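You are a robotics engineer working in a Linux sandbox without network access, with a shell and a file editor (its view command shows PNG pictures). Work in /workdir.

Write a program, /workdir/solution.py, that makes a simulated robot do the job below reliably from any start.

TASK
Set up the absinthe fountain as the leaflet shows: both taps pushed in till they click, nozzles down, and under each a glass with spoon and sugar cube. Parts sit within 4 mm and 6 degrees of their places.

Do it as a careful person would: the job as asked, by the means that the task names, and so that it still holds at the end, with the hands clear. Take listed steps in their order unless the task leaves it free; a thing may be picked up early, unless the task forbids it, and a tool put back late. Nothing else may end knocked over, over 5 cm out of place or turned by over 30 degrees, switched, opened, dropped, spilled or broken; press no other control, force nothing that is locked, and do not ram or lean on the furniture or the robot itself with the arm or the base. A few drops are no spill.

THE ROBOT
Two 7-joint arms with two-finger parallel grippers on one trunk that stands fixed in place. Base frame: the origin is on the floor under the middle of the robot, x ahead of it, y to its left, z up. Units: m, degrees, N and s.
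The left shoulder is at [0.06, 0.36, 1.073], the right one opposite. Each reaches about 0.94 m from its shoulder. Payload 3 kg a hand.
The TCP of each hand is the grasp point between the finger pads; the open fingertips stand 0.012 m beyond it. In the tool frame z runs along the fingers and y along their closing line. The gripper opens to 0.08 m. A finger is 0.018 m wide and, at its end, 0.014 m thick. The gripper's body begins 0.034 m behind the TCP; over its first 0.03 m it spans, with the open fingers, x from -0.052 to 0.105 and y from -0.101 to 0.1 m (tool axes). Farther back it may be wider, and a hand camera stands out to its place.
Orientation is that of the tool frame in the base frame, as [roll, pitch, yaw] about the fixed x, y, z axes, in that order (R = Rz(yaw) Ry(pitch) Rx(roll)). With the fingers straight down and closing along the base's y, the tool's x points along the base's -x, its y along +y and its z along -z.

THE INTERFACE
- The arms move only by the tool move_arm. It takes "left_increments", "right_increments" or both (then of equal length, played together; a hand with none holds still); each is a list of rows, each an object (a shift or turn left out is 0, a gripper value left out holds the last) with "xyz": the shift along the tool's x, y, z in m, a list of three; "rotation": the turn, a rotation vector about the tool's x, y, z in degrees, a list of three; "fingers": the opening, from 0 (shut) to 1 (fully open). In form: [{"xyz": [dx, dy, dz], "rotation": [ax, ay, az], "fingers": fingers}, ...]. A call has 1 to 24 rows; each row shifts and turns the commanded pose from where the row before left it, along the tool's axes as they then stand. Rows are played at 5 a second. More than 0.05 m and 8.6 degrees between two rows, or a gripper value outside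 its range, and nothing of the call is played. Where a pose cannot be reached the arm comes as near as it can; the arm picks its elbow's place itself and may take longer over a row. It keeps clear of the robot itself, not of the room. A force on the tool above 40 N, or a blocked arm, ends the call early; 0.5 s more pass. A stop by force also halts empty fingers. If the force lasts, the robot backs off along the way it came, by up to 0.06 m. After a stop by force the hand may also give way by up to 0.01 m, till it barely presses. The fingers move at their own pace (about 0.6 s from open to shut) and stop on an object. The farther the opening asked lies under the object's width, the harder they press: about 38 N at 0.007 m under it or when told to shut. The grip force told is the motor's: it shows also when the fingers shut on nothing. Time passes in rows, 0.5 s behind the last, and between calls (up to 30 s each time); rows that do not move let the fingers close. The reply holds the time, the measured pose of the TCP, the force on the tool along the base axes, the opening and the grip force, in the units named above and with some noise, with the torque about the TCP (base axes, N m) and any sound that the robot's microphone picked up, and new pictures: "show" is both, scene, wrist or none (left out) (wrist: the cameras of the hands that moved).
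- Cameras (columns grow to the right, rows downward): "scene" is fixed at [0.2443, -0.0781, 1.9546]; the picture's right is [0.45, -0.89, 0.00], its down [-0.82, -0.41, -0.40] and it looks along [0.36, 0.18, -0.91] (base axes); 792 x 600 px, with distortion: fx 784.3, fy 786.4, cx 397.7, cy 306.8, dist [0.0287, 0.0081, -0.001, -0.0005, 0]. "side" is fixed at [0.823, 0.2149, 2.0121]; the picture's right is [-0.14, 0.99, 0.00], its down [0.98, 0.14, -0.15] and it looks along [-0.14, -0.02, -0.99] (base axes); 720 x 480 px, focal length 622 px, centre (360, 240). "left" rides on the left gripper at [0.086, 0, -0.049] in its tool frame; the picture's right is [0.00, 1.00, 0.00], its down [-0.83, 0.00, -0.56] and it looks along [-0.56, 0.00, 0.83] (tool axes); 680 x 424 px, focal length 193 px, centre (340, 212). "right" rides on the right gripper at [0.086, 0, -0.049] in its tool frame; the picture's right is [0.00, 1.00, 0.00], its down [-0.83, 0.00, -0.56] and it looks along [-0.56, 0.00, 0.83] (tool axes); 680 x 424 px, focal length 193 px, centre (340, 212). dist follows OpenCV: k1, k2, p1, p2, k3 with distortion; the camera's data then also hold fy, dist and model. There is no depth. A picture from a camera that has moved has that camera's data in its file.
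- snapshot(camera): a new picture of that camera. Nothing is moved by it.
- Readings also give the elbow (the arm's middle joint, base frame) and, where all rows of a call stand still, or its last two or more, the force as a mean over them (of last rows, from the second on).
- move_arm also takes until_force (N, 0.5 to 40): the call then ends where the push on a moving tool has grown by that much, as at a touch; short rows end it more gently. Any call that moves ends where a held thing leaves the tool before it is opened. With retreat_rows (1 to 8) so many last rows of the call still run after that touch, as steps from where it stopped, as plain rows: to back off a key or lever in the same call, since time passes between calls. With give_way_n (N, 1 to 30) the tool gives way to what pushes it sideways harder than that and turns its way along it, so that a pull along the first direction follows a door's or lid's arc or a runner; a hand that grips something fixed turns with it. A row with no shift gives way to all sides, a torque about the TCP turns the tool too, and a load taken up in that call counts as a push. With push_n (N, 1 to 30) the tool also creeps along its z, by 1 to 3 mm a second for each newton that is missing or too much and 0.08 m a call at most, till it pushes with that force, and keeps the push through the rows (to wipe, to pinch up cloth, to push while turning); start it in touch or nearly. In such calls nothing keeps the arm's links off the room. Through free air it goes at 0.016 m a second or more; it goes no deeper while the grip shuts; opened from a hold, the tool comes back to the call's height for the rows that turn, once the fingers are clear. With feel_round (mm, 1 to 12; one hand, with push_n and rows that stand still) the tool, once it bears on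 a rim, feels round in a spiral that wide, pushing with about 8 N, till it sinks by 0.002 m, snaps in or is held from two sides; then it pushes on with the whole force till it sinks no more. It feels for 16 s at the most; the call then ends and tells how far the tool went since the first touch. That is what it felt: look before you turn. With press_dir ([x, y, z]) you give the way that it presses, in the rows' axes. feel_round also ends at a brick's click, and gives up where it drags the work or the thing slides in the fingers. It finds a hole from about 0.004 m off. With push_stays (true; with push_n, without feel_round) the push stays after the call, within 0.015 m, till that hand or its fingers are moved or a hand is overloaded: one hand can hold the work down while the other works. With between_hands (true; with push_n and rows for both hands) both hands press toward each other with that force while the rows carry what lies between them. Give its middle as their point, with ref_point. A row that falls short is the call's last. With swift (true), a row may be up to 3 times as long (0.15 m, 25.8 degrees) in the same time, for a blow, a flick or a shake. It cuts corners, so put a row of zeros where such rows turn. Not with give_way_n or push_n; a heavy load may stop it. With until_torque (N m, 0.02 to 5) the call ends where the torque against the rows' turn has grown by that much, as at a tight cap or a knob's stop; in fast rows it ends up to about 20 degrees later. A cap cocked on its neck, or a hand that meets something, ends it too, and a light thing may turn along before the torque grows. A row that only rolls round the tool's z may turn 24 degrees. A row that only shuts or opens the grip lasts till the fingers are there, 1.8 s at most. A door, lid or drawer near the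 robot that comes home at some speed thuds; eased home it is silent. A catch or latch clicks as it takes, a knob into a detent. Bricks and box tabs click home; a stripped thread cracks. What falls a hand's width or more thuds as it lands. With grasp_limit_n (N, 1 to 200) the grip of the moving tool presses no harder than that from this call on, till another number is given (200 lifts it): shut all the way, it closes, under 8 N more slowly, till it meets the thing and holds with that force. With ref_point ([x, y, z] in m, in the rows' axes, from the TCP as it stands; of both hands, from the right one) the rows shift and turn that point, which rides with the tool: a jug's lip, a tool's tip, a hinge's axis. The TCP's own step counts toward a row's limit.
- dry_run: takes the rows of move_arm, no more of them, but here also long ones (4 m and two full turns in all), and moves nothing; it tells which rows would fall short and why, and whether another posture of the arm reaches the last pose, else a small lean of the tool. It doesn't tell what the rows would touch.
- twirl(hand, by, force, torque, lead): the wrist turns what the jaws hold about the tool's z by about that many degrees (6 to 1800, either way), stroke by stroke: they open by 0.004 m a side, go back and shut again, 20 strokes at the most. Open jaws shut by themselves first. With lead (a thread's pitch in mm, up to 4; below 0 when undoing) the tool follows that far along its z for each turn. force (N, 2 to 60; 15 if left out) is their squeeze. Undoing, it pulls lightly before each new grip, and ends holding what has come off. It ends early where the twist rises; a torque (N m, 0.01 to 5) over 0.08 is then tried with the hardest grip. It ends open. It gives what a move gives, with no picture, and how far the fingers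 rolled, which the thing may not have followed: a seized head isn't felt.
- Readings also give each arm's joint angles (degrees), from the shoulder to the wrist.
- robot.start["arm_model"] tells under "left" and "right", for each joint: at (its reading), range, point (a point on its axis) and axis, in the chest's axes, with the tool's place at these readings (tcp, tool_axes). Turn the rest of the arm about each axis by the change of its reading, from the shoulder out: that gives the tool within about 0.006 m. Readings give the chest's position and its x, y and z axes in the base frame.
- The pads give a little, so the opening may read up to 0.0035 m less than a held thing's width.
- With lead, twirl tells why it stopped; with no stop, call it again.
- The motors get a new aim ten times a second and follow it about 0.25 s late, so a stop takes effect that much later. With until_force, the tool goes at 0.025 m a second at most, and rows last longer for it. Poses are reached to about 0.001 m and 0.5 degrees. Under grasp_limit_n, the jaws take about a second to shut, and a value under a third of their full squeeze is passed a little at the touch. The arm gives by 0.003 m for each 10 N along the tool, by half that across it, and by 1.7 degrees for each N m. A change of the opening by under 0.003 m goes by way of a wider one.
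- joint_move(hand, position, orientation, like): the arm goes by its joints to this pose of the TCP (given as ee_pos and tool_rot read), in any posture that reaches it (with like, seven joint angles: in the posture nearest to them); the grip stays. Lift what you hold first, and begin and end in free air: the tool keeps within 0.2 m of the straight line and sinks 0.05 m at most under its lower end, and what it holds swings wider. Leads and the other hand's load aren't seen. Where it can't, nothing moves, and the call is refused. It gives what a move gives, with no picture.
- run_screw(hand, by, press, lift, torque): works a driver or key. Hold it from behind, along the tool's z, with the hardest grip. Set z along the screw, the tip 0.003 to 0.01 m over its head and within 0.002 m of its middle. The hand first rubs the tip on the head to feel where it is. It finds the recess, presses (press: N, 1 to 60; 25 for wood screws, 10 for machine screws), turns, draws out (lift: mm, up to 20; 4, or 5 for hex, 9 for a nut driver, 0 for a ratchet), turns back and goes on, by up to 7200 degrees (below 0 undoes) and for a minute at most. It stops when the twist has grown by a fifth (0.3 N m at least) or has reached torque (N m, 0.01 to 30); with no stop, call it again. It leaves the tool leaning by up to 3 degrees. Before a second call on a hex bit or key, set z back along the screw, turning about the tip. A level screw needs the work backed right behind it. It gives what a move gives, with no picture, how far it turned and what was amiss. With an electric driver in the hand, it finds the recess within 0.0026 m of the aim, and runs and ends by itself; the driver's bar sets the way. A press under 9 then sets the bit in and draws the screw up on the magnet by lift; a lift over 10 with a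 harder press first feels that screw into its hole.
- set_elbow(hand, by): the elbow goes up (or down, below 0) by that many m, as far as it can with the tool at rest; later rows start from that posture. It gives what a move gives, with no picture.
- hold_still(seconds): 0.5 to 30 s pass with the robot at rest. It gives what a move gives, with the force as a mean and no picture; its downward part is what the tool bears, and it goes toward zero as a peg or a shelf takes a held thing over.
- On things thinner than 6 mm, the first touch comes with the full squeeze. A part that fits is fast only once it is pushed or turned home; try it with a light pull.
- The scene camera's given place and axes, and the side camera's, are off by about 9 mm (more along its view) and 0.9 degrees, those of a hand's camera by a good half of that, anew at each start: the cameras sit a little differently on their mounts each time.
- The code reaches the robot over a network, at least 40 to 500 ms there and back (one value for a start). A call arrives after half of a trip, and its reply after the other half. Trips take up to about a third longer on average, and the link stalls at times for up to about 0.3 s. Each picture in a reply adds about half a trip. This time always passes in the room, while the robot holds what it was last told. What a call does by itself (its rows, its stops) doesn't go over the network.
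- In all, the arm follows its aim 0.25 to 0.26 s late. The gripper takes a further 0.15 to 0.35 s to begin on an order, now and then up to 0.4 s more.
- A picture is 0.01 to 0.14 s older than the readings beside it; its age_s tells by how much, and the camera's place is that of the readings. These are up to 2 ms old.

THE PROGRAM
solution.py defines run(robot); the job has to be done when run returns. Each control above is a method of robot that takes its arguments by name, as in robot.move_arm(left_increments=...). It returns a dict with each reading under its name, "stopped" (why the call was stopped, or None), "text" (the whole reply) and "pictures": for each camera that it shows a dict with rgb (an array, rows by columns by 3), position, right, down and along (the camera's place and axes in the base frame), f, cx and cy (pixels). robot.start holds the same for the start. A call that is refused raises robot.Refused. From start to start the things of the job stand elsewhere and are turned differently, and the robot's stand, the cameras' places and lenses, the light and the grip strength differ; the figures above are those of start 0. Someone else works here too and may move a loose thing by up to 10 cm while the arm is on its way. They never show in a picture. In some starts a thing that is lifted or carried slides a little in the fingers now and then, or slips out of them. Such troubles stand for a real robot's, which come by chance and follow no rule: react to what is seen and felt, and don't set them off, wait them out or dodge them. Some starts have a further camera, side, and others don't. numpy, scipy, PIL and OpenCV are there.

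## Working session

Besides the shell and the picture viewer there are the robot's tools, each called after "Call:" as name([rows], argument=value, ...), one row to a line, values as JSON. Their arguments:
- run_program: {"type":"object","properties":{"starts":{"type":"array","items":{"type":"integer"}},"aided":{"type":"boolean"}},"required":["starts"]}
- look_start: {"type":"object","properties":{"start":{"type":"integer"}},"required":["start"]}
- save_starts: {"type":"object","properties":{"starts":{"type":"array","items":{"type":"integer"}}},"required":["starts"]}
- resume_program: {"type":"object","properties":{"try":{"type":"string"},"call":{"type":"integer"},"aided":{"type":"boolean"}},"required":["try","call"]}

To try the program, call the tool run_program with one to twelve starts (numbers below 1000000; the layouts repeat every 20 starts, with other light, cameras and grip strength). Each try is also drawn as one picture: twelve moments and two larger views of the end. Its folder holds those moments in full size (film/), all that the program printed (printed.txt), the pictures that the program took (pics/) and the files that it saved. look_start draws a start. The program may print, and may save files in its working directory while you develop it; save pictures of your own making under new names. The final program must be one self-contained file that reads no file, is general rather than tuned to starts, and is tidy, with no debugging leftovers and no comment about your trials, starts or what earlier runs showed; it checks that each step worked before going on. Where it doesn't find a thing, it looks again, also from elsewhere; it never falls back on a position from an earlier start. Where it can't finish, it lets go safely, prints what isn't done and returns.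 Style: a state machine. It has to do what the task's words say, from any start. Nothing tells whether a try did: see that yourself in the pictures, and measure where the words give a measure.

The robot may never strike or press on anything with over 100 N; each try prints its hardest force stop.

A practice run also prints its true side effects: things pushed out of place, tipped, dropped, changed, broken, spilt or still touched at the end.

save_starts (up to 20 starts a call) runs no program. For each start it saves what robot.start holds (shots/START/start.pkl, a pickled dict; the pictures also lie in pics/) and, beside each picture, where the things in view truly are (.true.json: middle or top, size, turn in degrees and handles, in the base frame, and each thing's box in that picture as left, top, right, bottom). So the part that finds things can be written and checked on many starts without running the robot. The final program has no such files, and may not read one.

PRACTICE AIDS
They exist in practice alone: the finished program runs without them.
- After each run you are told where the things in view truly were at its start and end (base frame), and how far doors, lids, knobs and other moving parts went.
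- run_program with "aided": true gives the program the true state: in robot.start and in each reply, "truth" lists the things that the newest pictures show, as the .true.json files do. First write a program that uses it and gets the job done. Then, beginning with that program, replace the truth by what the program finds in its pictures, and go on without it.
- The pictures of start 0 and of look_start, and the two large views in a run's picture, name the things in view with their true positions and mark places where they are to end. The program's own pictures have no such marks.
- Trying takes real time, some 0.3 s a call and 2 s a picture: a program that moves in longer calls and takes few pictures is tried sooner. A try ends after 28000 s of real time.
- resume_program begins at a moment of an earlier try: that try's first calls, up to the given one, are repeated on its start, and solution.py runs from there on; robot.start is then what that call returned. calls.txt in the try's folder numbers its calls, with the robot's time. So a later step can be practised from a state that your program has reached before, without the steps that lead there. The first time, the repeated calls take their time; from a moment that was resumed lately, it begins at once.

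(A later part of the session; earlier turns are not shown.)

```bash
cd /workdir; cat src/c_vision.py src/d_survey.py src/d_tfind.py
```

```text
# ---------------------------------------------------------------- seeing

CAMERA_MOUNT = np.array([[0, -0.8272, -0.5619, 0.0861],
                         [1, 0, 0, 0],
                         [0, -0.5619, 0.8272, -0.0495],
                         [0, 0, 0, 1]])
CAMERA_MOUNT[:3, :3] = Rotation.from_matrix(CAMERA_MOUNT[:3, :3]).as_matrix()


def sample(image, pixels):
    """Bilinear samples of an image at an array of (column, row) positions."""
    flat = pixels.reshape(-1, 2).astype(np.float32)
    padded = np.pad(flat, ((0, -len(flat) % 256 + 256), (0, 0))).reshape(-1, 256, 2)
    values = cv2.remap(image, padded, None, cv2.INTER_LINEAR, borderMode=cv2.BORDER_REPLICATE)
    return values.reshape(-1, *image.shape[2:])[:len(flat)].reshape(pixels.shape[:-1] + image.shape[2:])


class View:
    """One picture of a hand camera, with the place of the camera and of the hand."""

    def __init__(self, hand, picture, tool, opening, correction, load=None):
        self.hand, self.rgb, self.tool, self.opening, self.load = hand, picture["rgb"], tool, opening, load
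        self.focal = picture["f"]
        self.centre = np.array([picture["cx"], picture["cy"]]) - 0.5
        self.frame = tool @ CAMERA_MOUNT @ correction
        colour = self.colour
        shade = colour.mean(2, keepdims=True)
        stressed = shade + 2 * (colour - shade)
        light = cv2.GaussianBlur(shade, (0, 0), 5)[..., None] + 25
        self.slopes = [cv2.Sobel(stressed, cv2.CV_32F, *order, scale=0.125) / light for order in ((1, 0), (0, 1))]

    @property
    def eye(self):
        return self.frame[:3, 3]

    @property
    def colour(self):
        return cv2.GaussianBlur(self.rgb.astype(np.float32), (0, 0), 0.6)

    def showing(self, other):
        """This view with the edges of another picture of the same camera."""
        view = copy.copy(self)
        view.slopes = other.slopes
        return view

    def moved_to(self, tool):
        """The same camera on the hand at another pose, to tell what it would see."""
        view, change = copy.copy(self), tool @ inverse(self.tool)
        view.tool, view.frame = tool, change @ self.frame
        view.load = self.load and Part(self.load.kind, change @ self.load.frame)
        return view

    @cached_property
    def open_sight(self):
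        """A picture that is 0 where the hand itself is in the way, else 1."""
        height, width = self.rgb.shape[:2]
        pixels = np.stack(np.meshgrid(np.arange(1.5, width, 4), np.arange(1.5, height, 4)), -1)
        hidden = self.hidden(self.eye + self.rays(pixels.reshape(-1, 2)), []).reshape(pixels.shape[:2])
        return cv2.resize(np.float32(~ndimage.binary_dilation(hidden)), (width, height))

    @cached_property
    def tints(self):
        """How well each pixel fits each tint, from 0 to 255, taking the table as grey."""
        shade = self.colour.mean(2)
        hues = self.colour / (shade[..., None] + 5)
        bright = (shade > np.percentile(shade, 60)) & (shade < 250) & (self.open_sight > 0.5)
        red, green, blue = np.moveaxis(hues / np.median(hues[bright], axis=0), -1, 0)
        contrast = np.log((shade + 10) / (cv2.medianBlur(shade.astype(np.uint8), 41) + 10.0))
        found = {"brass": (green - blue - 0.2) * 4, "green": (green - red - 0.05) * 6, "wood": (red - blue - 0.2) * 5,
                 "pale": (contrast - 0.05) * 5, "dark": (-contrast - 0.1) * 4}
        return {name: np.uint8(255 * np.clip(image, 0, 1)) for name, image in found.items()}

    def grain(self):
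        """The products of the slopes, averaged over the colours."""
        u, v = self.slopes
        return [cv2.transform(product, np.full((1, 3), 1 / 3)) for product in (u * u, u * v, v * v)]

    @cached_property
    def edge_field(self):
        """For each pixel: how much an edge stands out there, times the cosine and sine of twice its normal's angle."""
        uu, uv, vv = self.grain()
        strength = np.sqrt(uu + vv) + 1e-6
        doubled = np.dstack([uu - vv, 2 * uv]) * (self.open_sight / strength / (strength + 0.04))[..., None]
        return cv2.GaussianBlur(doubled, (0, 0), 1.5) - cv2.GaussianBlur(doubled, (0, 0), 6)

    def project(self, points):
        """Pixels of points, and whether they lie in the picture."""
        local = (points - self.eye) @ self.frame[:3, :3]
        pixels = self.centre + self.focal * local[..., :2] / np.maximum(local[..., 2:], 1e-3)
        limit = np.array(self.rgb.shape[1::-1]) - 4
        return pixels, (local[..., 2] > 0.01) & (pixels > 3).all(-1) & (pixels < limit).all(-1)

    def rays(self, pixels):
        local = np.c_[(pixels - self.centre) / self.focal, np.ones(len(pixels))]
        return unit(local @ self.frame[:3, :3].T)

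    def fingers(self):
        return [Part(FINGER, self.tool @ upright((0, 0, 0), yaw) @ pose((0, self.opening / 2, 0))) for yaw in (0, 180)]

    def hidden(self, points, others):
        """Which points are behind other parts, the fingers or the gripper's body."""
        local = carry(inverse(self.tool), points)
        eye = carry(inverse(self.tool), self.eye)
        hidden = (local[:, 2] - eye[2]) < 0.17 * (eye[0] - local[:, 0])
        sight = unit(points - self.eye)
        for part in self.fingers() + list(others):
            middle = carry(part.frame, part.kind.middle) - self.eye
            near = ~hidden & (np.linalg.norm(np.cross(sight, middle), axis=1) < part.kind.reach + 2 * MM)
            if near.any():
                back = inverse(part.frame)
                margin = 1.2 * MM if part.kind is FINGER else 0.3 * MM
                hidden[near] = part.kind.covers(carry(back, points[near]), carry(back, self.eye), margin)
        return hidden

    def edge_strength(self, pixels, normals):
        """The change of colour across an edge with these normals, less that along it."""
        gx, gy = (sample(slope, pixels) for slope in self.slopes)
        nx, ny = normals[..., :1], normals[..., 1:]
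        across = np.sqrt(((gx * nx + gy * ny) ** 2).mean(-1))
        along = np.sqrt(((gx * ny - gy * nx) ** 2).mean(-1))
        return np.maximum(across - along, 0)


class Edges:
    """The outline of a part in some views, and the edges of the pictures on both sides of it."""

    STEP = 0.5

    def __init__(self, kind, frame, views, others, span):
        self.offsets = np.arange(-span, span + self.STEP / 2, self.STEP)
        found = [self.in_view(kind, frame, view, others) for view in views]
        self.strength, self.motion, self.weights = (np.concatenate(column) for column in zip(*found))
        self.votes = self.strength / (self.strength + 0.04)

    def in_view(self, kind, frame, view, others):
        points, steps, weights = kind.outline(carry(inverse(frame), view.eye))
        points, steps = carry(frame, points), steps @ frame[:3, :3].T
        pixels, inside = view.project(points)
        along = view.project(points + steps)[0] - pixels
        lengths = np.linalg.norm(along, axis=1)
        keep = np.flatnonzero(inside)
        stride = max(1, int(1.5 / np.median(lengths[keep]))) if len(keep) else 1
        keep = keep[::stride]
        load = [view.load] if view.load and view.load.kind is not kind else []
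        keep = keep[~view.hidden(points[keep], [*others, *load])]
        points, pixels = points[keep], pixels[keep]
        normals = unit(along[keep])[:, ::-1] * (1, -1)
        strength = view.edge_strength(pixels[:, None] + self.offsets[:, None] * normals[:, None], normals[:, None])
        depth = (points - view.eye) @ view.frame[:3, 2]
        slant = np.einsum("ij,ij->i", normals, pixels - view.centre)
        by_shift = (np.c_[view.focal * normals, -slant] / depth[:, None]) @ view.frame[:3, :3].T
        by_turn = np.radians(np.cross(points - frame[:3, 3], by_shift))
        return strength, np.c_[by_shift * MM, by_turn], weights[keep] * np.minimum(lengths[keep], 4) * stride

    def support(self, moves):
        """How well the pictures bear out the outline after each of these moves (mm, degrees)."""
        index = np.rint((moves @ self.motion.T - self.offsets[0]) / self.STEP).astype(int)
        votes = self.votes[np.arange(len(self.votes)), np.clip(index, 0, len(self.offsets) - 1)]
        return np.where((index >= 0) & (index < len(self.offsets)), votes, self.votes.mean()) @ self.weights

    def match(self):
        """From 0 to 1: how much more edge there is on the outline than beside it."""
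        on = self.votes[:, np.abs(self.offsets) <= 0.5].max(1)
        beside = self.votes[:, np.abs(self.offsets) >= 2.5].mean(1)
        return (on - beside) @ self.weights / (self.weights.sum() + 15)

    def peaks(self, expected, width):
        """The offset of the likeliest edge at each sample, and the trust in it."""
        middle = self.strength[:, 1:-1]
        tops = (middle >= self.strength[:, :-2]) & (middle > self.strength[:, 2:])
        nearness = np.exp(-0.5 * ((self.offsets[1:-1] - expected[:, None]) / width) ** 2)
        merit = tops * self.votes[:, 1:-1] * nearness
        rows, best = np.arange(len(merit)), merit.argmax(1)
        before, top, after = (self.strength[rows, best + k] for k in range(3))
        fraction = np.clip(0.5 * (before - after) / np.minimum(before - 2 * top + after, -1e-9), -0.5, 0.5)
        return self.offsets[best + 1] + self.STEP * fraction, merit[rows, best] * self.weights

    def settle(self, freedom, start):
        """The move, as shares of the freedoms, that lays the outline on the nearest edges."""
        motion, shares = self.motion @ freedom.T, start
        for width in (1.5, 1.2, 1.0, 0.8, 0.8):
            offsets, trust = self.peaks(motion @ shares, width)
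            information = motion.T @ (trust[:, None] * motion) + 2 * np.eye(len(shares))
            shares = np.linalg.solve(information, motion.T @ (trust * offsets) + 2 * start)
        return shares


def swing(frame, point, turn):
    """The move (mm, degrees) that turns a pose about a point."""
    return np.r_[np.cross(np.radians(turn), frame[:3, 3] - point) / MM, turn]


def freedoms(kind, frame, shift, turn):
    """The moves (mm, degrees) open to a part: on the level if it stands upright, else in all ways."""
    moves = [[shift, 0, 0, 0, 0, 0], [0, shift, 0, 0, 0, 0]]
    if tilt_of(frame) < 0.01:
        return np.array(moves + [[0, 0, 0, 0, 0, turn]] * bool(kind.period))
    axes = frame[:3, :3].T[:3 if kind.period else 2]
    return np.array(moves + [[0, 0, 3, 0, 0, 0]] + [swing(frame, carry(frame, kind.middle), turn * axis) for axis in axes])


def fit(kind, frame, views, others, freedom, span=12):
    """Move a part within its freedoms onto the edges; gives its pose and the match."""
    def moved(frame, shares):
        move = shares @ freedom
        return nudged(frame, move[:3] * MM, move[3:])

    edges = Edges(kind, frame, views, others, span)
    if edges.weights.sum() < 10:
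        return frame, 0.0
    trials = np.array(list(itertools.product(np.linspace(-1, 1, 7 if len(freedom) < 5 else 5), repeat=len(freedom))))
    best = trials[np.argmax(edges.support(trials @ freedom) * (1 - 0.02 * (trials ** 2).sum(1)))]
    frame = moved(frame, best)
    for _ in range(2):
        edges = Edges(kind, frame, views, others, 5)
        if edges.weights.sum() < 10:
            return frame, 0.0
        frame = moved(frame, edges.settle(freedom, np.zeros(len(freedom))))
    return frame, Edges(kind, frame, views, others, 5).match()


def held_pose(first, later):
    """The held part's pose in the tool frame, by how its edges have slid from a first picture to later ones."""
    kind, frame, tool = first.load.kind, first.load.frame, first.tool
    freedom = np.array([np.r_[6 * tool[:3, 0], 0, 0, 0], np.r_[6 * tool[:3, 2], 0, 0, 0], swing(frame, tool[:3, 3], 5 * tool[:3, 1])]
                       + [np.r_[0, 0, 0, 12 * frame[:3, 0]]] * (kind is TAP))
    edges = Edges(kind, frame, [first], [], 3)
    pattern = edges.votes - edges.votes.mean(1, keepdims=True)
    votes = np.mean([Edges(kind, frame, [first.showing(view)], [], 23).votes for view in later], axis=0)
    likeness = np.einsum("ijk,ik->ij", sliding_window_view(votes, pattern.shape[1], 1), pattern)
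    edges.votes = ndimage.gaussian_filter1d(likeness, 0.7) / ((pattern ** 2).sum(1) @ edges.weights + 1e-6)
    edges.offsets = np.linspace(-20, 20, likeness.shape[1])
    best = np.zeros(len(freedom))
    for size in (1, 0.3, 0.1):
        trials = best + size * np.array(list(itertools.product(np.linspace(-1, 1, 7), repeat=len(freedom))))
        best = trials[np.argmax(edges.support(trials @ freedom) - 0.03 * (trials ** 2).sum(1))]
    move = best @ freedom
    slid, unmoved = edges.support(np.array([move, 0 * move]))
    return inverse(tool) @ (nudged(frame, move[:3] * MM, move[3:]) if slid > unmoved + 0.25 else frame)


# ---------------------------------------------------------------- calibrating the cameras, measuring the room

def matched_features(views):
    """For each pair of views: their numbers and the pixels of what both show."""
    sift, found = cv2.SIFT_create(contrastThreshold=0.01), []
    for view in views:
        points, looks = sift.detectAndCompute(cv2.cvtColor(view.rgb, cv2.COLOR_RGB2GRAY), None)
        found.append((np.array([point.pt for point in points]) - 0.25, np.sqrt(looks / looks.sum(1, keepdims=True))))
    pairs = []
    for i, j in itertools.combinations(range(len(views)), 2):
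        nearest = cv2.BFMatcher().knnMatch(found[i][1], found[j][1], 2)
        indices = np.array([(a.queryIdx, a.trainIdx) for a, b in nearest if a.distance < 0.8 * b.distance], int)
        first, second = (found[k][0][column] for k, column in zip((i, j), indices.reshape(-1, 2).T))
        moved = np.linalg.norm(first - second, axis=1) > 3
        pairs.append((i, j, first[moved], second[moved]))
    return pairs


def ray_misses(first, second, first_pixels, second_pixels):
    """By how many pixels the rays through matched features miss each other."""
    a, b = first.rays(first_pixels), second.rays(second_pixels)
    baseline = second.eye - first.eye
    normal_a, normal_b = np.cross(baseline, b), np.cross(a, baseline)
    slopes = [normal @ view.frame[:3, :2] * (rays @ view.frame[:3, 2:3]) / view.focal
              for normal, rays, view in ((normal_a, a, first), (normal_b, b, second))]
    return np.einsum("ij,ij->i", a, normal_a) / np.linalg.norm(np.hstack(slopes), axis=1)


def calibrate(views):
    """Find how each camera really sits on its hand; gives the corrections and a cloud of points."""
    def corrections(values):
        return {hand: pose(row[:3] * MM, row[3:]) for hand, row in zip(HANDS, values.reshape(2, 6))}

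    def misses(values):
        by_hand = corrections(values)
        for view in views:
            view.frame = view.tool @ CAMERA_MOUNT @ by_hand[view.hand]
        return [ray_misses(views[i], views[j], a, b) for i, j, a, b in pairs]

    pairs, values = matched_features(views), np.zeros(12)
    spread = np.tile((20, 20, 20, 2, 2, 2), 2)
    for limit in (10, 4, 1.5, 1.0):
        pairs = [(i, j, a[abs(miss) < limit], b[abs(miss) < limit]) for (i, j, a, b), miss in zip(pairs, misses(values))]
        pairs = [pair for pair in pairs if len(pair[2]) >= 8]
        values = least_squares(lambda trial: np.concatenate(misses(trial) + [trial / spread]), values,
                               loss="cauchy", f_scale=limit / 4).x
    misses(values)
    cloud = []
    for i, j, first_pixels, second_pixels in pairs:
        a, b = views[i].rays(first_pixels), views[j].rays(second_pixels)
        normal = np.cross(a, b)
        size = np.einsum("ij,ij->i", normal, normal)
        reach = np.einsum("ij,ij->i", np.cross(views[j].eye - views[i].eye, b), normal) / np.maximum(size, 1e-9)
        cloud.append((views[i].eye + reach[:, None] * a)[(size > 0.03) & (reach > 0.05) & (reach < 0.8)])
    return corrections(values), np.vstack(cloud)


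def table_height(cloud):
    """The lowest level at which points lie far and wide."""
    points, levels = cloud[(cloud[:, 2] > 0.5) & (cloud[:, 0] > 0.4)], np.arange(0.5, 1.1, MM)
    spread = np.array([len(np.unique(np.rint(points[np.abs(points[:, 2] - level) < 2 * MM, :2] / 0.04), axis=0))
                       for level in levels])
    lowest = np.argmax(spread > 0.4 * spread.max())
    level = levels[lowest + np.argmax(spread[lowest:lowest + 8])]
    for _ in range(2):
        level = np.median(points[np.abs(points[:, 2] - level) < 3 * MM, 2])
    return float(level)


def leaflet_pose(cloud, table):
    """The middle of the largest steep plane of points; its z axis faces the robot."""
    points, random = cloud[cloud[:, 2] > table + 0.02], np.random.default_rng(0)
    trios = points[random.integers(len(points), size=(300, 3))]
    normals = unit(np.cross(trios[:, 1] - trios[:, 0], trios[:, 2] - trios[:, 0]))
    close = np.abs(normals @ points.T - np.einsum("ij,ij->i", normals, trios[:, 0])[:, None]) < 3 * MM
    points = points[close[np.argmax(close.sum(1) * (np.abs(normals[:, 0]) > 0.5))]]
    normal = np.linalg.svd(points - points.mean(0), full_matrices=False)[2][2]
    normal *= -np.sign(normal[0])
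    across = unit(np.cross(normal, (0, 0, 1)))
    frame = pose(points.mean(0))
    frame[:3, :3] = np.transpose([np.cross(across, normal), across, normal])
    sideways = np.percentile(carry(inverse(frame), points)[:, 1], (1, 99)).mean()
    return frame @ pose(((table - frame[2, 3]) / frame[2, 0] + 0.15, sideways, 0))


class TopView:
    """The pictures laid onto a level plane: what lies at that height comes out alike in all of them."""

    def __init__(self, views, height, low, high, cell=1.5 * MM):
        self.views = views
        self.xs, self.ys = (np.arange(a, b, cell, dtype=np.float32) for a, b in zip(low, high))
        self.maps, weights = [], []
        for view in views:
            frame = view.frame.astype(np.float32)
            sight = self.xs[:, None] - frame[0, 3], self.ys - frame[1, 3], np.float32(height) - frame[2, 3]
            right, down, depth = (sum(a * b for a, b in zip(sight, axis)) for axis in frame[:3, :3].T)
            scale = np.float32(view.focal) / np.maximum(depth, 1e-3)
            self.maps.append((right * scale + np.float32(view.centre[0]), down * scale + np.float32(view.centre[1])))
            weights.append(cv2.remap(view.open_sight, *self.maps[-1], cv2.INTER_LINEAR) * (depth > 0.01)
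                           * max(-sight[2], 0) / sum(part ** 2 for part in sight) ** 1.25)
        self.weights = np.array(weights) / (sum(weights) + 2)

    def tint(self, name):
        return sum(weight * cv2.remap(view.tints[name], *maps, cv2.INTER_LINEAR)
                   for view, maps, weight in zip(self.views, self.maps, self.weights)) / 255

    def edges(self):
        """Complex numbers that hold how clear an edge is and twice the angle of its normal."""
        total = 0
        for view, maps, weight in zip(self.views, self.maps, self.weights):
            uu, uv, vv = (cv2.remap(product, *maps, cv2.INTER_LINEAR) for product in view.grain())
            u, v = (np.gradient(grid, axis=0) + 1j * np.gradient(grid, axis=1) for grid in maps)
            size = uu * np.abs(u) ** 2 + 2 * uv * (u * v.conj()).real + vv * np.abs(v) ** 2
            strength = np.sqrt(uu + vv)
            total += (uu * u * u + 2 * uv * u * v + vv * v * v) * (weight * strength / (strength + 0.04) / (size + 1e-9))
        return total


def measure_room(views, cloud):
    def clearest(places, strength, low, high):
        return float(places[np.argmax(ndimage.uniform_filter1d(strength, 3) * (places > low) * (places < high))])

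    table = table_height(cloud)
    leaflet = leaflet_pose(cloud, table)
    back = carry(leaflet, np.array([-0.15, 0, 0]))[0]
    top = TopView(views, table, (0.3, -0.8), (back, 1.0))
    edges = top.edges().real
    return Room(table, clearest(top.xs, edges.mean(1), 0.3, back - 0.25), back,
                clearest(top.ys, -edges.mean(0), -0.8, -0.1), clearest(top.ys, -edges.mean(0), 0.4, 1.0), leaflet)


# ---------------------------------------------------------------- finding the parts

LEAST_MATCH = 0.17


def best_views(kind, frame, views, count):
    """The views that show a part from nearest."""
    points = carry(frame, kind.corners[::max(1, len(kind.corners) // 24)])

    def merit(view):
        pixels, inside = view.project(points)
        return (inside * sample(view.open_sight, pixels)).mean() / np.linalg.norm(points.mean(0) - view.eye)

    return sorted(views, key=merit, reverse=True)[:count]


def tint_match(kind, frame, views, others):
    """From 0 to 1: how well the colour at the marks of a part fits it."""
    points, seen = carry(frame, kind.marks), []
    for view in views:
        pixels, inside = view.project(points)
        seen += list(sample(view.tints[kind.tint], pixels)[inside & ~view.hidden(points, others)] / 255)
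    return sum(seen) / (len(seen) + 1)


class Layers:
    """The edges and colours that some views show in level slices through the room, between two corners."""

    def __init__(self, views, low, high, cell, reach):
        border = int(reach / cell) + 2

        def padded(layer):
            return np.pad(ndimage.gaussian_filter(np.float32(layer), 0.7), border)

        edges = cache(lambda height: TopView(views, height, low, high, cell).edges())
        self.along = cache(lambda height, angle: padded(-(edges(height) * np.exp(-2j * np.radians(angle))).real))
        self.tint = cache(lambda height, name: padded(TopView(views, height, low, high, cell).tint(name)))
        self.low, self.cell, self.border = low, cell, border

    def mean(self, layers, points):
        """For an origin in each cell: the mean of what the layers hold at points round it."""
        starts = np.rint(points[:, :2] / self.cell).astype(int) + self.border
        rows, columns = np.array(layers[0].shape) - 2 * self.border
        total = np.zeros((rows, columns), np.float32)
        for layer, (i, j) in zip(layers, starts):
            total += layer[i:i + rows, j:j + columns]
        return total / len(points)

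    def likely_places(self, kind, rest):
        """Scores and poses at which the level edges and the colour speak for a part that rests in some way."""
        points, steps, _ = kind.outline(carry(inverse(rest), np.array([0, 0, 10.0])))
        standing = tilt_of(rest) == 0
        keep = np.abs(unit(steps) @ rest[2, :3]) < (0.2 if standing else 0.6)
        keep &= np.abs(points[:, 2] - kind.level * MM) < (5 * MM if standing else np.inf)
        keep = np.flatnonzero(keep)[::max(1, keep.sum() // (120 if standing else 50))]
        points, steps, marks = carry(rest, points[keep]), steps[keep] @ rest[:3, :3].T, carry(rest, kind.marks)
        levels, mark_levels = (np.rint(array[:, 2] / 0.005) * 0.005 for array in (points, marks))
        if standing:
            levels[:] = rest[2, 3] + kind.level * MM
        extent = np.linalg.norm(points[:, :2], axis=1).max()
        yaws = np.arange(0, (kind.period / kind.guises or 1) if standing else 360, min(150 * self.cell / extent, 15))
        best, chosen = -np.inf, 0
        for yaw in yaws:
            turn = upright((0, 0, 0), yaw)
            angles = np.rint((np.degrees(np.arctan2(steps[:, 1], steps[:, 0])) + yaw) / 15) % 12 * 15
            score = (self.mean(list(map(self.along, levels, angles)), carry(turn, points))
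                     + 0.25 * self.mean([self.tint(level, kind.tint) for level in mark_levels], carry(turn, marks)))
            best, chosen = np.maximum(best, score), np.where(score > best, yaw, chosen)
        cells = np.argwhere(best == ndimage.maximum_filter(best, int(0.02 / self.cell)))
        cells = cells[np.argsort(-best[tuple(cells.T)])[:60]]
        return [(best[i, j], upright((*(self.low + self.cell * np.array([i, j])), 0), chosen[i, j]) @ rest) for i, j in cells]


@cache
def sketch(kind, eye):
    """A few points and steps along the outline of a round part, less its fittings, for an eye at a grid point."""
    points, steps, weights = kind.outline(kind.middle + 0.05 * np.array(eye))
    lengths = np.cumsum(np.where(weights > 1, 0, weights) * np.linalg.norm(steps, axis=1))
    chosen = np.searchsorted(lengths, np.linspace(0.01, 0.99, 60) * lengths[-1])
    return points[chosen], steps[chosen]


def lying_places(kind, rest, views, low, high, tile=0.06):
    """Scores and poses for a round part on its side, whose outline differs from view to view; one for each tile."""
    def scores(frame, view):
        points, steps = sketch(kind, tuple(np.rint(6 * unit(carry(inverse(frame), view.eye) - kind.middle))))
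        pixels, inside = view.project(carry(frame, points) + shifts[:, None])
        u, v = unit(view.project(carry(frame, points + steps))[0] - view.project(carry(frame, points))[0]).T
        return (np.einsum("ijk,kj->ij", sample(view.edge_field, pixels), [v * v - u * u, -2 * u * v]) * inside).mean(1)

    offsets = np.linspace(-tile / 2, tile / 2, 15)
    shifts = np.array([(x, y, 0) for x in offsets for y in offsets])
    rest, found = shifted(rest, carry(rest, kind.middle) * (-1, -1, 0)), []
    for x, y in itertools.product(*(np.arange(a + tile / 2, b, tile) for a, b in zip(low, high))):
        frames = [upright((x, y, 0), yaw) @ rest for yaw in np.arange(0, 360, min(0.7 / kind.reach, 12))]
        near = best_views(kind, frames[0], views, 3)
        table = np.array([sum(scores(frame, view) for view in near) for frame in frames])
        turn, shift = np.unravel_index(table.argmax(), table.shape)
        found.append((table.max(), shifted(frames[turn], shifts[shift])))
    return found


def overlaps(part, others):
    """Whether a part would lie inside one of the others."""
    points = part.kind.samples[::7, :3]
    points = carry(part.frame, points[points[:, 2] > -5 * MM])
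    return any((other.distance(points) < -2.5 * MM).mean() > 0.04
               or (other.kind is part.kind and gap(other.frame, part.frame)[0] < 0.6 * part.kind.reach + 6 * MM)
               for other in others)


def best_part(kind, views, others, table, low, high, fallen=False, tops=()):
    """The likeliest part of a kind, besides the others, that the views show between two corners; or None.

    One that may have fallen is also looked for on its side, and at the heights of some tops.
    """
    def refined(frame, count, shift):
        near, tilted = best_views(kind, frame, views, count), tilt_of(frame) > 0
        frame, match = fit(kind, frame, near, others, freedoms(kind, frame, shift, min((0.3 + 0.3 * tilted) / kind.reach, 12)))
        return match + 0.1 * tint_match(kind, frame, near, others) - 0.03 * tilted, frame

    def likeliest(places, count):
        frames = (frame for _, frame in sorted(places, key=lambda place: -place[0]))
        return list(itertools.islice((frame for frame in frames if not overlaps(Part(kind, frame), others)), count))

    def guises(frame, count):
        return [frame @ upright((0, 0, 0), turn) for turn in np.arange(count) * kind.period / count]

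    layers, frames = Layers(views, low, high, 2 * MM, 2 * kind.reach), []
    for stand in kind.stands + tops * (kind is not TAP):
        frames += likeliest(layers.likely_places(kind, pose((0, 0, table + stand * MM))), 5)
    rests = [raised(kind.resting(*fall), table + stand * MM) for fall in kind.falls * fallen for stand in (0, *tops[:2])]
    if kind in (SPOON, TAP):
        frames += likeliest([place for rest in rests for place in layers.likely_places(kind, rest)], 14)
    else:
        lying = [frame for rest in rests for frame in likeliest(lying_places(kind, rest, views, low, high), 4)]
        frames += [guise for frame in lying for guise in guises(frame, 6 if kind.period else 1)]
    score, frame = max([(0, None)] + [refined(frame, 5, 4) for frame in frames], key=lambda item: item[0])
    if score < kind.convincing:
        return None
    return Part(kind, max((refined(guise, 6, 2) for guise in guises(frame, kind.guises)), key=lambda item: item[0])[1])
```

```bash
cd /workdir; cat src/e_arm.py src/f_plan.py
```

```text
# ---------------------------------------------------------------- the arms and what they must keep clear of

def balls(radius, xs, ys, zs):
    return [(x * MM, y * MM, z * MM, radius * MM) for x in xs for y in ys for z in zs]


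HAND_BALLS = np.array(
    balls(9, (-12, 12), np.linspace(-90, 90, 11), (-42,)) + balls(23, (0,), np.linspace(-81, 81, 9), (-57,))
    + balls(29, (0,), np.linspace(-76, 76, 7), (-82,)) + balls(16, (-40,), (-10, 10), (-59, -78))
    + balls(22, (97,), (0,), (-66,)) + balls(12, (68,), (0,), (-78,)) + balls(12, (45,), (0,), (-88,))
    + balls(50, (0,), (0,), (-135, -175)) + balls(32, (0,), (-65, 65), (-122,)) + balls(58, (0,), (0,), (-220,)))


def hand_balls(opening):
    """Balls (x, y, z, radius) that fill a hand, in its tool frame."""
    half = opening / MM / 2
    fingers = (balls(7, (-3, 3), (-half - 7, half + 7), (4, -4)) + balls(11, (0,), (-half - 15, half + 15), (-16, -27)))
    return np.vstack([HAND_BALLS, fingers])


@cache
def skin(kind):
    """Small balls over the surface of a part."""
    points = kind.samples[:, :3]
    _, chosen = np.unique(np.rint(points / 0.014), axis=0, return_index=True)
    return np.c_[points[chosen], np.full(len(chosen), 4 * MM)]


def posed(frames, local_balls):
    """The balls at each of an array of poses."""
    centres = local_balls[..., :3] @ np.swapaxes(frames[..., :3, :3], -1, -2) + frames[..., None, :3, 3]
    return np.concatenate([centres, np.broadcast_to(local_balls[..., 3:], centres.shape[:-1] + (1,))], -1)


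@dataclass
class Room:
    """The table's height and edges, the wall along its left edge, and the leaflet's pose."""
    table: float
    front: float
    back: float
    right: float
    wall: float
    leaflet: np.ndarray

    def corners(self):
        return np.array([self.front - 0.02, self.right]), np.array([self.back + 0.02, self.wall])


class Obstacles:
    FAR = 0.03

    def __init__(self, room, parts, other_balls=()):
        self.room, self.parts, self.other_balls = room, list(parts), other_balls

    def without(self, *parts):
        return Obstacles(self.room, [part for part in self.parts if part not in parts], self.other_balls)

    def without_table(self):
        return Obstacles(replace(self.room, table=0), self.parts, self.other_balls)

    def including(self, *parts):
        return Obstacles(self.room, self.parts + list(parts), self.other_balls)

    def clearance(self, all_balls):
        """The least free space round each set of balls, up to FAR."""
        points, radii = all_balls[..., :3].reshape(-1, 3), all_balls[..., 3].ravel()
        room = self.room
        free = np.minimum(np.hypot(np.maximum(room.front - points[:, 0], 0), np.maximum(points[:, 2] - room.table, 0)),
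                          room.wall - 0.012 - points[:, 1])
        free = np.minimum(free, prism_distance(carry(inverse(room.leaflet), points), 0.16, 0.222, 0, -0.1, 0.008))
        squares = np.einsum("ij,ij->i", points, points)

        def distances(centre):
            return np.sqrt(np.abs(squares - points @ (2 * centre) + centre @ centre))

        for part in self.parts:
            near = np.flatnonzero(distances(carry(part.frame, part.kind.middle)) - radii < part.kind.reach + self.FAR)
            if len(near):
                free[near] = np.minimum(free[near], part.distance(points[near]))
        if len(self.other_balls):
            centres, sizes = self.other_balls[:, :3], self.other_balls[:, 3] + 0.01
            near = np.flatnonzero(((points > centres.min(0) - 0.18) & (points < centres.max(0) + 0.18)).all(1))
            free[near] = np.minimum(free[near], (cdist(points[near], centres) - sizes).min(1))
        return np.minimum((free - radii).reshape(all_balls.shape[:-1]).min(-1), self.FAR)


class Arm:
    """Kinematics of one arm, for many postures at once. Joint angles are in degrees."""

    ELBOW, STRAIGHTEST = 3, 36.0
    SEEDS = np.array([(-0.6 * swivel, 30, swivel, 100, 0, 50, roll)
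                      for swivel in (-50, 0, 50) for roll in (-160, -45, 70)], float)

    def __init__(self, model, chest):
        self.at = np.array(model["at"])
        self.low, self.high = np.array(model["range"], float).T
        self.low[self.ELBOW] = self.STRAIGHTEST
        self.points = carry(chest, np.array(model["point"]))
        self.axes = unit(np.array(model["axis"])) @ chest[:3, :3].T
        self.crosses = np.cross(np.eye(3), self.axes[:, None])
        self.tool = chest @ pose(model["tcp"])
        self.tool[:3, :3] = chest[:3, :3] @ Rotation.from_matrix(np.transpose(model["tool_axes"])).as_matrix()
        self.shoulder, elbow, wrist = self.points[[0, 3, 5]]
        self.span = np.linalg.norm(elbow - self.shoulder) + np.linalg.norm(wrist - elbow)
        self.wrist = carry(inverse(self.tool), wrist)

    def forward(self, joints):
        """Tool poses, and the points and axes of the joints."""
        turn, shift = np.tile(np.eye(3), (len(joints), 1, 1)), np.zeros((len(joints), 3))
        points, axes = [], []
        for point, axis, cross, angle in zip(self.points, self.axes, self.crosses, np.radians(joints - self.at).T):
            points.append(turn @ point + shift)
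            axes.append(turn @ axis)
            angle = angle[:, None, None]
            turn = turn @ (np.eye(3) + np.sin(angle) * cross + (1 - np.cos(angle)) * (cross @ cross))
            shift = points[-1] - turn @ point
        tools = np.tile(np.eye(4), (len(joints), 1, 1))
        tools[:, :3, :3], tools[:, :3, 3] = turn, shift
        return tools @ self.tool, np.stack(points, 1), np.stack(axes, 1)

    def spare_reach(self, tools):
        """How much farther the arm could stretch at these tool poses."""
        offset = tools[..., :3, 3] + self.wrist[2] * tools[..., :3, 2] - self.shoulder
        along = np.einsum("...i,...i", offset, tools[..., :3, 2])
        across = np.sqrt(np.einsum("...i,...i", offset, offset) - along ** 2)
        return self.span - np.hypot(along, across - np.hypot(*self.wrist[:2]))

    def step(self, joints, goals, damping):
        """One least-motion step toward the goals, and how far off they were."""
        tools, points, axes = self.forward(joints)
        turn = Rotation.from_matrix(goals[:, :3, :3] @ tools[:, :3, :3].transpose(0, 2, 1)).as_rotvec()
        error = np.c_[goals[:, :3, 3] - tools[:, :3, 3], 0.2 * turn]
        columns = np.concatenate([np.cross(axes, tools[:, None, :3, 3] - points), 0.2 * axes], 2)
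        normal = columns.transpose(0, 2, 1) @ columns + damping * np.eye(6)
        change = np.degrees(columns @ np.linalg.solve(normal, error[..., None]))[..., 0]
        change *= 25 / np.maximum(np.abs(change).max(1, keepdims=True), 25)
        return np.clip(joints + change, self.low, self.high), np.linalg.norm(error, axis=1)

    def postures(self, goals):
        """Several postures for each goal, and which of them reach it."""
        joints, goals = np.tile(self.SEEDS, (len(goals), 1)), np.repeat(goals, len(self.SEEDS), 0)
        for damping in [3e-3] * 10 + [3e-4] * 6 + [1e-5] * 5:
            joints, error = self.step(joints, goals, damping)
        reached = (error < 0.5 * MM) & (self.leeway(joints) > 2)
        return joints.reshape(-1, len(self.SEEDS), 7), reached.reshape(-1, len(self.SEEDS))

    def follow(self, joints, path):
        """The postures that the arm takes along a path of tool poses, and whether it gets through."""
        history, through = [], np.ones(len(joints), bool)
        for goal in path:
            before = joints
            for _ in range(3):
                joints, error = self.step(joints, np.broadcast_to(goal, (len(joints), 4, 4)), 1e-5)
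            through &= (error < MM) & (np.abs(joints - before).max(1) < 16) & (self.leeway(joints) > 1)
            history.append(joints)
        return np.stack(history, 1), through

    def leeway(self, joints):
        return np.minimum(joints - self.low, self.high - joints).min(-1)

    def link_balls(self, joints):
        """Balls that fill the arm from the elbow to the wrist."""
        _, points, axes = self.forward(joints.reshape(-1, 7))
        elbow, wrist = points[:, 3], points[:, 5]
        found = [(wrist, 0.062)] + [(elbow + share * (wrist - elbow), 0.075) for share in (0.25, 0.5)]
        for side in (-1, 1):
            found += [(elbow + side * 0.05 * axes[:, 3], 0.075), (wrist + side * 0.07 * axes[:, 5], 0.055),
                      (wrist + 0.25 * (elbow - wrist) + side * 0.07 * axes[:, 5], 0.055)]
        result = np.stack([np.c_[centres, np.full(len(centres), radius)] for centres, radius in found], 1)
        return result.reshape(joints.shape[:-1] + result.shape[1:])

    def all_balls(self, joints, local_balls):
        return np.concatenate([self.link_balls(joints), posed(self.forward(joints)[0], local_balls)], 1)

    def joint_path(self, start, goal, local_balls, obstacles):
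        """Postures that lead from one to another in straight, free joint moves; None if none is found."""
        def clearance(joints):
            return obstacles.clearance(self.all_balls(joints, local_balls))

        ends = np.array([start, goal])
        at_ends = clearance(ends)

        def free(first, second):
            line = np.linspace(first, second, int(np.abs(second - first).max() / 1.5) + 2)
            from_ends = np.abs(line[:, None] - ends).max(2)
            wanted = np.minimum((at_ends - 2 * MM + 0.8 * MM * from_ends).min(1), 0.022)
            return (clearance(line) >= wanted).all()

        if free(start, goal):
            return [goal]
        random = np.random.default_rng(0)
        trees = [[[start]], [[goal]]]
        for attempt in range(400):
            grown, other = trees[attempt % 2], trees[1 - attempt % 2]
            branch = grown[random.integers(len(grown))]
            draw_back = random.random() * np.array([0, -35, 0, 10, 0, 0, 0])
            node = np.clip(branch[-1] + draw_back + random.normal(0, 12, 7), self.low + 4, self.high - 4)
            if not free(branch[-1], node):
                continue
            grown.append(branch + [node])
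            nearest = min(other, key=lambda chain: np.abs(chain[-1] - node).sum())
            if free(node, nearest[-1]):
                chain = (grown[-1] + nearest[::-1])[::1 - 2 * (attempt % 2)]
                path, index = [], 0
                while index < len(chain) - 1:
                    index = next((k for k in range(len(chain) - 1, index + 1, -1) if free(chain[index], chain[k])),
                                 index + 1)
                    path.append(chain[index])
                return path
        return None


def dense(waypoints, stride=0.025, turn=7.0):
    """Poses along straight lines through the waypoints."""
    path = [waypoints[0]]
    for first, second in zip(waypoints, waypoints[1:]):
        distance, angle = gap(first, second)
        count = int(np.ceil(max(distance / stride, angle / turn) - 1e-6))
        if count:
            path.extend(between(first, second, count))


# ---------------------------------------------------------------- planning a move of one part

@dataclass(eq=False)
class Grasp:
    """A way to hold a part.

    frame:   the tool's pose in the part's frame
    width:   of the part between the fingers
    cost:    how little it is liked
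    gape:    how much wider the fingers open to take it
    play:    how much wider they open to let go
    twist:   by how much the closing fingers turn the part
    probe:   how much deeper they feel for the table before they close
    """
    frame: np.ndarray
    width: float
    cost: float
    gape: float = 18 * MM
    play: float = 10 * MM
    twist: float = 0.0
    probe: float = 0.0

    @property
    def opening(self):
        return min(self.width + self.gape, 0.08)

    @property
    def release(self):
        return self.width + self.play

    def start(self, part):
        """The part's pose once the fingers have closed."""
        return part.frame @ upright((0, 0, 0), self.twist)

    def tool(self, part):
        return self.start(part) @ self.frame


def grasps_at(x, tips, width, azimuths, leans, liked_lean=0, cost=0.0, **details):
    """Grasps from above whose finger tips reach down to a height; sizes in mm."""
    found = []
    for azimuth, lean, flipped in itertools.product(azimuths, leans, (False, True)):
        z = tips + 12 * np.cos(np.radians(lean)) + 9 * np.sin(np.radians(lean))
        found.append(Grasp(tool_pose(np.array([x, 0, z]) * MM, azimuth, lean, flipped), width * MM,
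                           cost + abs(lean - liked_lean) / 40 + 0.1 * flipped, **details))
    return found


def grasps_across(place, width, depth, azimuths, leans, axis=np.eye(4)):
    """Grasps from the side, at a place along an axis, whose finger tips reach past it by some depth; sizes in mm."""
    return [Grasp(axis @ tool_pose((0, 0, place * MM), azimuth, lean, flipped) @ pose((0, 0, (depth - 12) * MM)),
                  width * MM, 1.0, gape=12 * MM)
            for azimuth, lean, flipped in itertools.product(azimuths, leans, (False, True))]


AROUND, SIDES, LEANS = range(0, 360, 15), range(0, 360, 90), (0, 12, 24, 36, 48)
GRASPS = {
    "base": grasps_at(0, 22, 14, (0, 180), (0, 7, 14, 24)) + grasps_at(0, 22, 23, (90, 270), (0, 7, 14, 24), cost=0.1),
    "stem": grasps_at(0, 126.5, 13, (0, 180), LEANS) + grasps_at(0, 126.5, 22, (90, 270), LEANS, cost=0.1)
    + grasps_at(0, 113, 40, AROUND, LEANS, cost=1.2),
    "globe": grasps_at(0, 119, 58, AROUND, LEANS),
    "basket": grasps_at(0, 66, 57, AROUND, LEANS),
    "lid": grasps_at(0, 22, 17, AROUND, LEANS),
    "glass": grasps_at(0, 85, 60, AROUND, LEANS + (60,)),
    "spoon": [grasp for x in (-72, -84) for grasp in grasps_at(x, -8, 10, (0,), (0, 10, 20, 30, 40), cost=-x / 50)],
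    "cube": [grasp for tips, cost in ((2.5, 0), (7, 0.5)) for twist in (0, -22, 22)
             for grasp in grasps_at(0, tips, 16, SIDES, LEANS + (60,), cost=cost + abs(twist) / 15, twist=twist)]
    + grasps_at(0, 10.5, 16, SIDES, (0,), cost=1.5),
    "tap": grasps_at(16, -8.5, 16, (0,), (10, 14, 18, 24, 30, 36, 44), liked_lean=24, play=16 * MM),
}
SLANTS, WIDE_SLANTS = (40, 52, 64, 76, 88), (45, 60, 75, 90, 105, 120, 135)
RESCUES = {
    "stem": grasps_across(123, 40, 10, AROUND, SLANTS) + grasps_across(55, 18, 8, AROUND, WIDE_SLANTS),
    "globe": grasps_across(132, 58, 8, AROUND, SLANTS + (100, 112)) + grasps_across(4, 51, 8, AROUND, WIDE_SLANTS + (150,)),
    "basket": grasps_across(71, 57, 8, AROUND, SLANTS) + grasps_across(36, 48, 8, AROUND, WIDE_SLANTS),
    "lid": grasps_across(9, 60, 8, AROUND, SLANTS),
    "glass": grasps_across(95, 60, 8, AROUND, SLANTS) + grasps_across(37, 37, 8, AROUND, WIDE_SLANTS),
    "tap": grasps_across(22, 5, 6, (90, 270), (16, 28) + SLANTS + (105, 120, 135))
    + grasps_across(-23, 6.4, 4, range(0, 360, 30), (100, 115, 130, 145))
    + grasps_across(22, 16, 5, range(0, 360, 30), WIDE_SLANTS, axis=pose(turn=(0, 90, 0))),
    "spoon": [grasp for x, width in ((-5, 35), (-50, 9), (-70, 9), (-88, 10))
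              for grasp in grasps_at(x, 0.5, width, (0, 180), (0, 7, 14, 24, 36), cost=2 - x / 200, gape=8 * MM, probe=3 * MM)],
}


def grasps_for(part):
    """The usual grasps, and those for a part that has toppled or a spoon that may lie flat on the table."""
    name = part.kind.name
    return GRASPS[name] + (RESCUES[name] if part.toppled and name in RESCUES or part.kind is SPOON else [])


@dataclass
class Goal:
    """Where a part is to go, and the shift from there at which it hovers clear before going in.

    It may end turned by any multiple of the period; without one, of its own.
    """
    frame: np.ndarray
    hover: np.ndarray
    step: "Step" = None
    period: int = 0


@dataclass
class Plan:
    hand: str
    part: Part
    grasp: Grasp
    goal: Goal
    turn: float
    route: list
    posture: np.ndarray
    cost: float

    def __post_init__(self):
        self.origin = self.grasp.start(self.part)

    @property
    def target(self):
        return self.goal.frame @ upright((0, 0, 0), self.turn)

    @property
    def makeshift(self):
        return self.grasp not in GRASPS[self.part.kind.name]


LOOK_HEIGHT = 0.06      # of the tool over its grasp, for the look before gripping


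def first_lift(kind):
    """How far a part goes straight up before it may go sideways, and how high over the table it is carried."""
    return {BASE: 0.008, TAP: 0.03}.get(kind, 0.024)


def way_in(tools):
    """Tool poses by which an open hand comes down on a part."""
    return [raised(tools, height) for height in (LOOK_HEIGHT, 0.02, 0)]


def way_out(tools):
    """Tool poses by which an open hand leaves a part that it has set down."""
    return [tools, tools @ pose((0, 0, -0.02)), raised(tools @ pose((0, 0, -0.045)), 0.01)]


def tightness(clearance):
    """A cost that grows as the free space runs out."""
    return np.where(clearance < MM, np.inf, 1.5 * (1 - np.clip(clearance / 0.015, 0, 1)) ** 2)


def station_costs(arm, ways, openings, obstacles):
    """The cost of gripping or letting go by each of some ways; a way is a few tool poses."""
    ways = np.stack(ways, 1)
    _, first, back = np.unique(ways.round(5).reshape(len(ways), -1) + 0.0, axis=0, return_index=True, return_inverse=True)
    ways, openings = ways[first], np.asarray(openings)[first]
    spare = arm.spare_reach(ways).min(1)
    costs = np.where(spare > 4 * MM, (1 - np.minimum(spare / 0.04, 1)) ** 2, np.inf)
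    for opening in np.unique(openings[np.isfinite(costs)]):
        chosen = np.isfinite(costs) & (openings == opening)
        costs[chosen] += tightness(obstacles.clearance(posed(ways[chosen], hand_balls(opening))).min(1))
    chosen = np.isfinite(costs)
    if chosen.any():
        joints, reached = arm.postures(ways[chosen, 0])
        leeway = np.where(reached, arm.leeway(joints), 0).max(1)
        costs[chosen] += np.where(leeway > 0, (1 - np.minimum(leeway / 25, 1)) ** 2, np.inf)
    return costs[back.ravel()]


def pick_costs(arm, part, obstacles):
    """The cost of each grasp of a part where it stands."""
    grasps = grasps_for(part)
    return station_costs(arm, way_in(np.array([grasp.tool(part) for grasp in grasps])),
                         [grasp.opening for grasp in grasps], obstacles.without(part).including(part))


class Router:
    """Finds ways for hand and part from where it stands to where it hovers.

    They keep low and off the table's edge, so that little harm is done if the part is lost.
    """

    def __init__(self, start, end, grasp, kind, obstacles):
        self.kind, self.obstacles, self.off_table = kind, obstacles, obstacles.without_table()
        self.hand = posed(grasp.frame, hand_balls(grasp.width))
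        self.ends = np.array([raised(start, first_lift(kind)), end])
        self.free_at_ends = np.maximum(self.free(self.ends) - MM, 0)
        self.backward = -unit((end @ grasp.frame)[:3, 2] * (1, 1, 0)) * 0.08

    def free(self, frames):
        return np.minimum(self.obstacles.clearance(posed(frames, self.hand)),
                          self.off_table.clearance(posed(frames, skin(self.kind))))

    def from_ends(self, frames):
        return np.linalg.norm(frames[:, :3, 3] - self.ends[:, None, :3, 3], axis=2)

    def drops(self, frames):
        return posed(frames, skin(self.kind))[..., 2].min(1) - self.obstacles.room.table

    def skimming(self, waypoints):
        """The lowest free poses over the ground track of some waypoints."""
        track = dense([raised(frame, -frame[2, 3]) for frame in waypoints], 0.02, 12)
        track[:, 2, 3] = first_lift(self.kind) - self.drops(track)
        track[[0, -1], 2, 3] = waypoints[0][2, 3], waypoints[-1][2, 3]
        ahead = np.arange(len(track)) - np.arange(len(track))[:, None]
        cleared = np.zeros(len(track))
        for _ in range(16):
            track[:, 2, 3] = (track[:, 2, 3] - np.maximum(0.06 * ahead, -0.012 * ahead)).max(1)
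            new = np.flatnonzero(track[:, 2, 3] > cleared + 1e-6)
            if not len(new):
                break
            wanted = np.minimum((self.free_at_ends[:, None] + 0.25 * self.from_ends(track[new])).min(0), 0.016)
            lacking = wanted - self.free(track[new])
            cleared[new] = track[new, 2, 3]
            track[new, 2, 3] += (lacking > 0) * (lacking + 0.01)
        bends = np.abs(np.diff(track[:, :3, 3], 2, axis=0)).max(1, initial=0) > 0.1 * MM
        return [track[0], *track[1:-1][bends], track[-1]]

    def route(self, passing, entry):
        """The cost of a way that passes over some poses and comes in from another, and that way."""
        route = self.skimming([self.ends[0], *passing, entry]) + [entry]
        path = dense([self.ends[0], *route, self.ends[1]], 0.02, 12)
        free, from_ends = self.free(path), self.from_ends(path)
        free += max(3 * MM - free[0], 0) * (from_ends[0] < 0.03)
        at_edge = np.clip((self.obstacles.room.front + 0.08 - (path @ np.r_[self.kind.middle, 1])[:, 0]) / 0.04, 0, 3)
        risk = 1 + np.minimum(self.drops(path), 0.15) * (8 + 12 * at_edge)
        cost = (tightness(free + 0.3 * np.maximum(0.04 - from_ends.min(0), 0) - 4 * MM).max()
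                + np.linalg.norm(np.diff(path[:, :3, 3], axis=0), axis=1) @ risk[1:])
        return cost if free.min() > MM else np.inf, route

    def routes(self):
        """Free ways, each with its cost, the best first."""
        start, end = self.ends
        entries = [shifted(end, shift) for shift in (0, self.backward, (-0.09, 0, 0), self.backward + (-0.07, 0, 0))]
        found = [self.route([], entry) for entry in entries if self.free(dense([entry, end], 0.02)).min() > MM]
        found.sort(key=lambda item: item[0])
        for entry in [route[-1] for cost, route in found[:1 if found and np.isfinite(found[0][0]) else None]]:
            thirds = between(start, entry, 3)[:2]
            aside = 0.07 * unit(np.cross(entry[:3, 3] - start[:3, 3], (0, 0, 1)))
            in_front = thirds.copy()
            in_front[:, 0, 3] = np.minimum(thirds[:, 0, 3], min(start[0, 3], end[0, 3] - 0.19))
            found += [self.route(passing, entry) for passing in (shifted(thirds, aside), shifted(thirds, -aside), in_front)]
        return sorted((item for item in found if np.isfinite(item[0])), key=lambda item: item[0])


def tool_path(start, target, hover, grasp, route):
    """All the poses of the tool in one move of a part."""
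    carried = dense([start, *route, shifted(target, hover), target]) @ grasp.frame
    return np.concatenate([dense([raised(carried[0], LOOK_HEIGHT), carried[0]]), carried, dense(way_out(carried[-1]))])


def plan_move(arms, part, goal, obstacles_for, avoid=()):
    """The best way found for one hand to take a part to its goal, or None."""
    grasps, turns = grasps_for(part), range(0, 360, goal.period or part.kind.period or 15)
    frames = np.array([grasp.frame for grasp in grasps])
    targets = np.array([goal.frame @ upright((0, 0, 0), turn) for turn in turns])
    turning = np.array([gap(part.frame, target)[1] for target in targets])
    choices = []
    for hand, arm in arms.items():
        obstacles = obstacles_for(hand).without(part)
        pick = pick_costs(arm, part, obstacles)
        usable = np.flatnonzero(np.isfinite(pick))
        if not len(usable):
            continue
        tools = (targets[None] @ frames[usable, None]).reshape(-1, 4, 4)
        place = station_costs(arm, way_out(tools) + [shifted(tools, goal.hover)],
                              np.repeat([grasps[k].release for k in usable], len(turns)), obstacles)
        for (k, t), cost in zip(itertools.product(usable, range(len(turns))), place):
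            cost += pick[k] + grasps[k].cost + turning[t] / 150 + 2 * avoid.count((hand, grasps[k]))
            if np.isfinite(cost):
                choices.append((cost, hand, k, t))
    plans, tried = [], []
    for cost, hand, k, t in sorted(choices):
        if len(plans) >= 4 or len(tried) >= (40 if goal.step else 16):
            break
        if tried.count((hand, k)) >= 4:
            continue
        tried.append((hand, k))
        arm, grasp, obstacles = arms[hand], grasps[k], obstacles_for(hand).without(part)
        joints, reached = arm.postures(raised(grasp.tool(part), LOOK_HEIGHT)[None])
        seeds, start = joints[reached], grasp.start(part)
        if not len(seeds):
            continue
        for route_cost, route in Router(start, shifted(targets[t], goal.hover), grasp, part.kind, obstacles).routes()[:4]:
            history, through = arm.follow(seeds, tool_path(start, targets[t], goal.hover, grasp, route))
            strain = (tightness(obstacles.clearance(arm.link_balls(history)).min(1) - 0.01)
                      + (1 - np.minimum(arm.leeway(history).min(1) / 20, 1)) ** 2
                      + np.abs(np.diff(history, axis=1)).max((1, 2)) / 15 + np.abs(seeds[:, 2]) / 200)
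            strain[~through] = np.inf
            if np.isfinite(strain.min()):
                plans.append(Plan(hand, part, grasp, goal, turns[t], route, seeds[strain.argmin()],
                                  cost + route_cost + strain.min()))
                break
    return min(plans, key=lambda plan: plan.cost, default=None)
```

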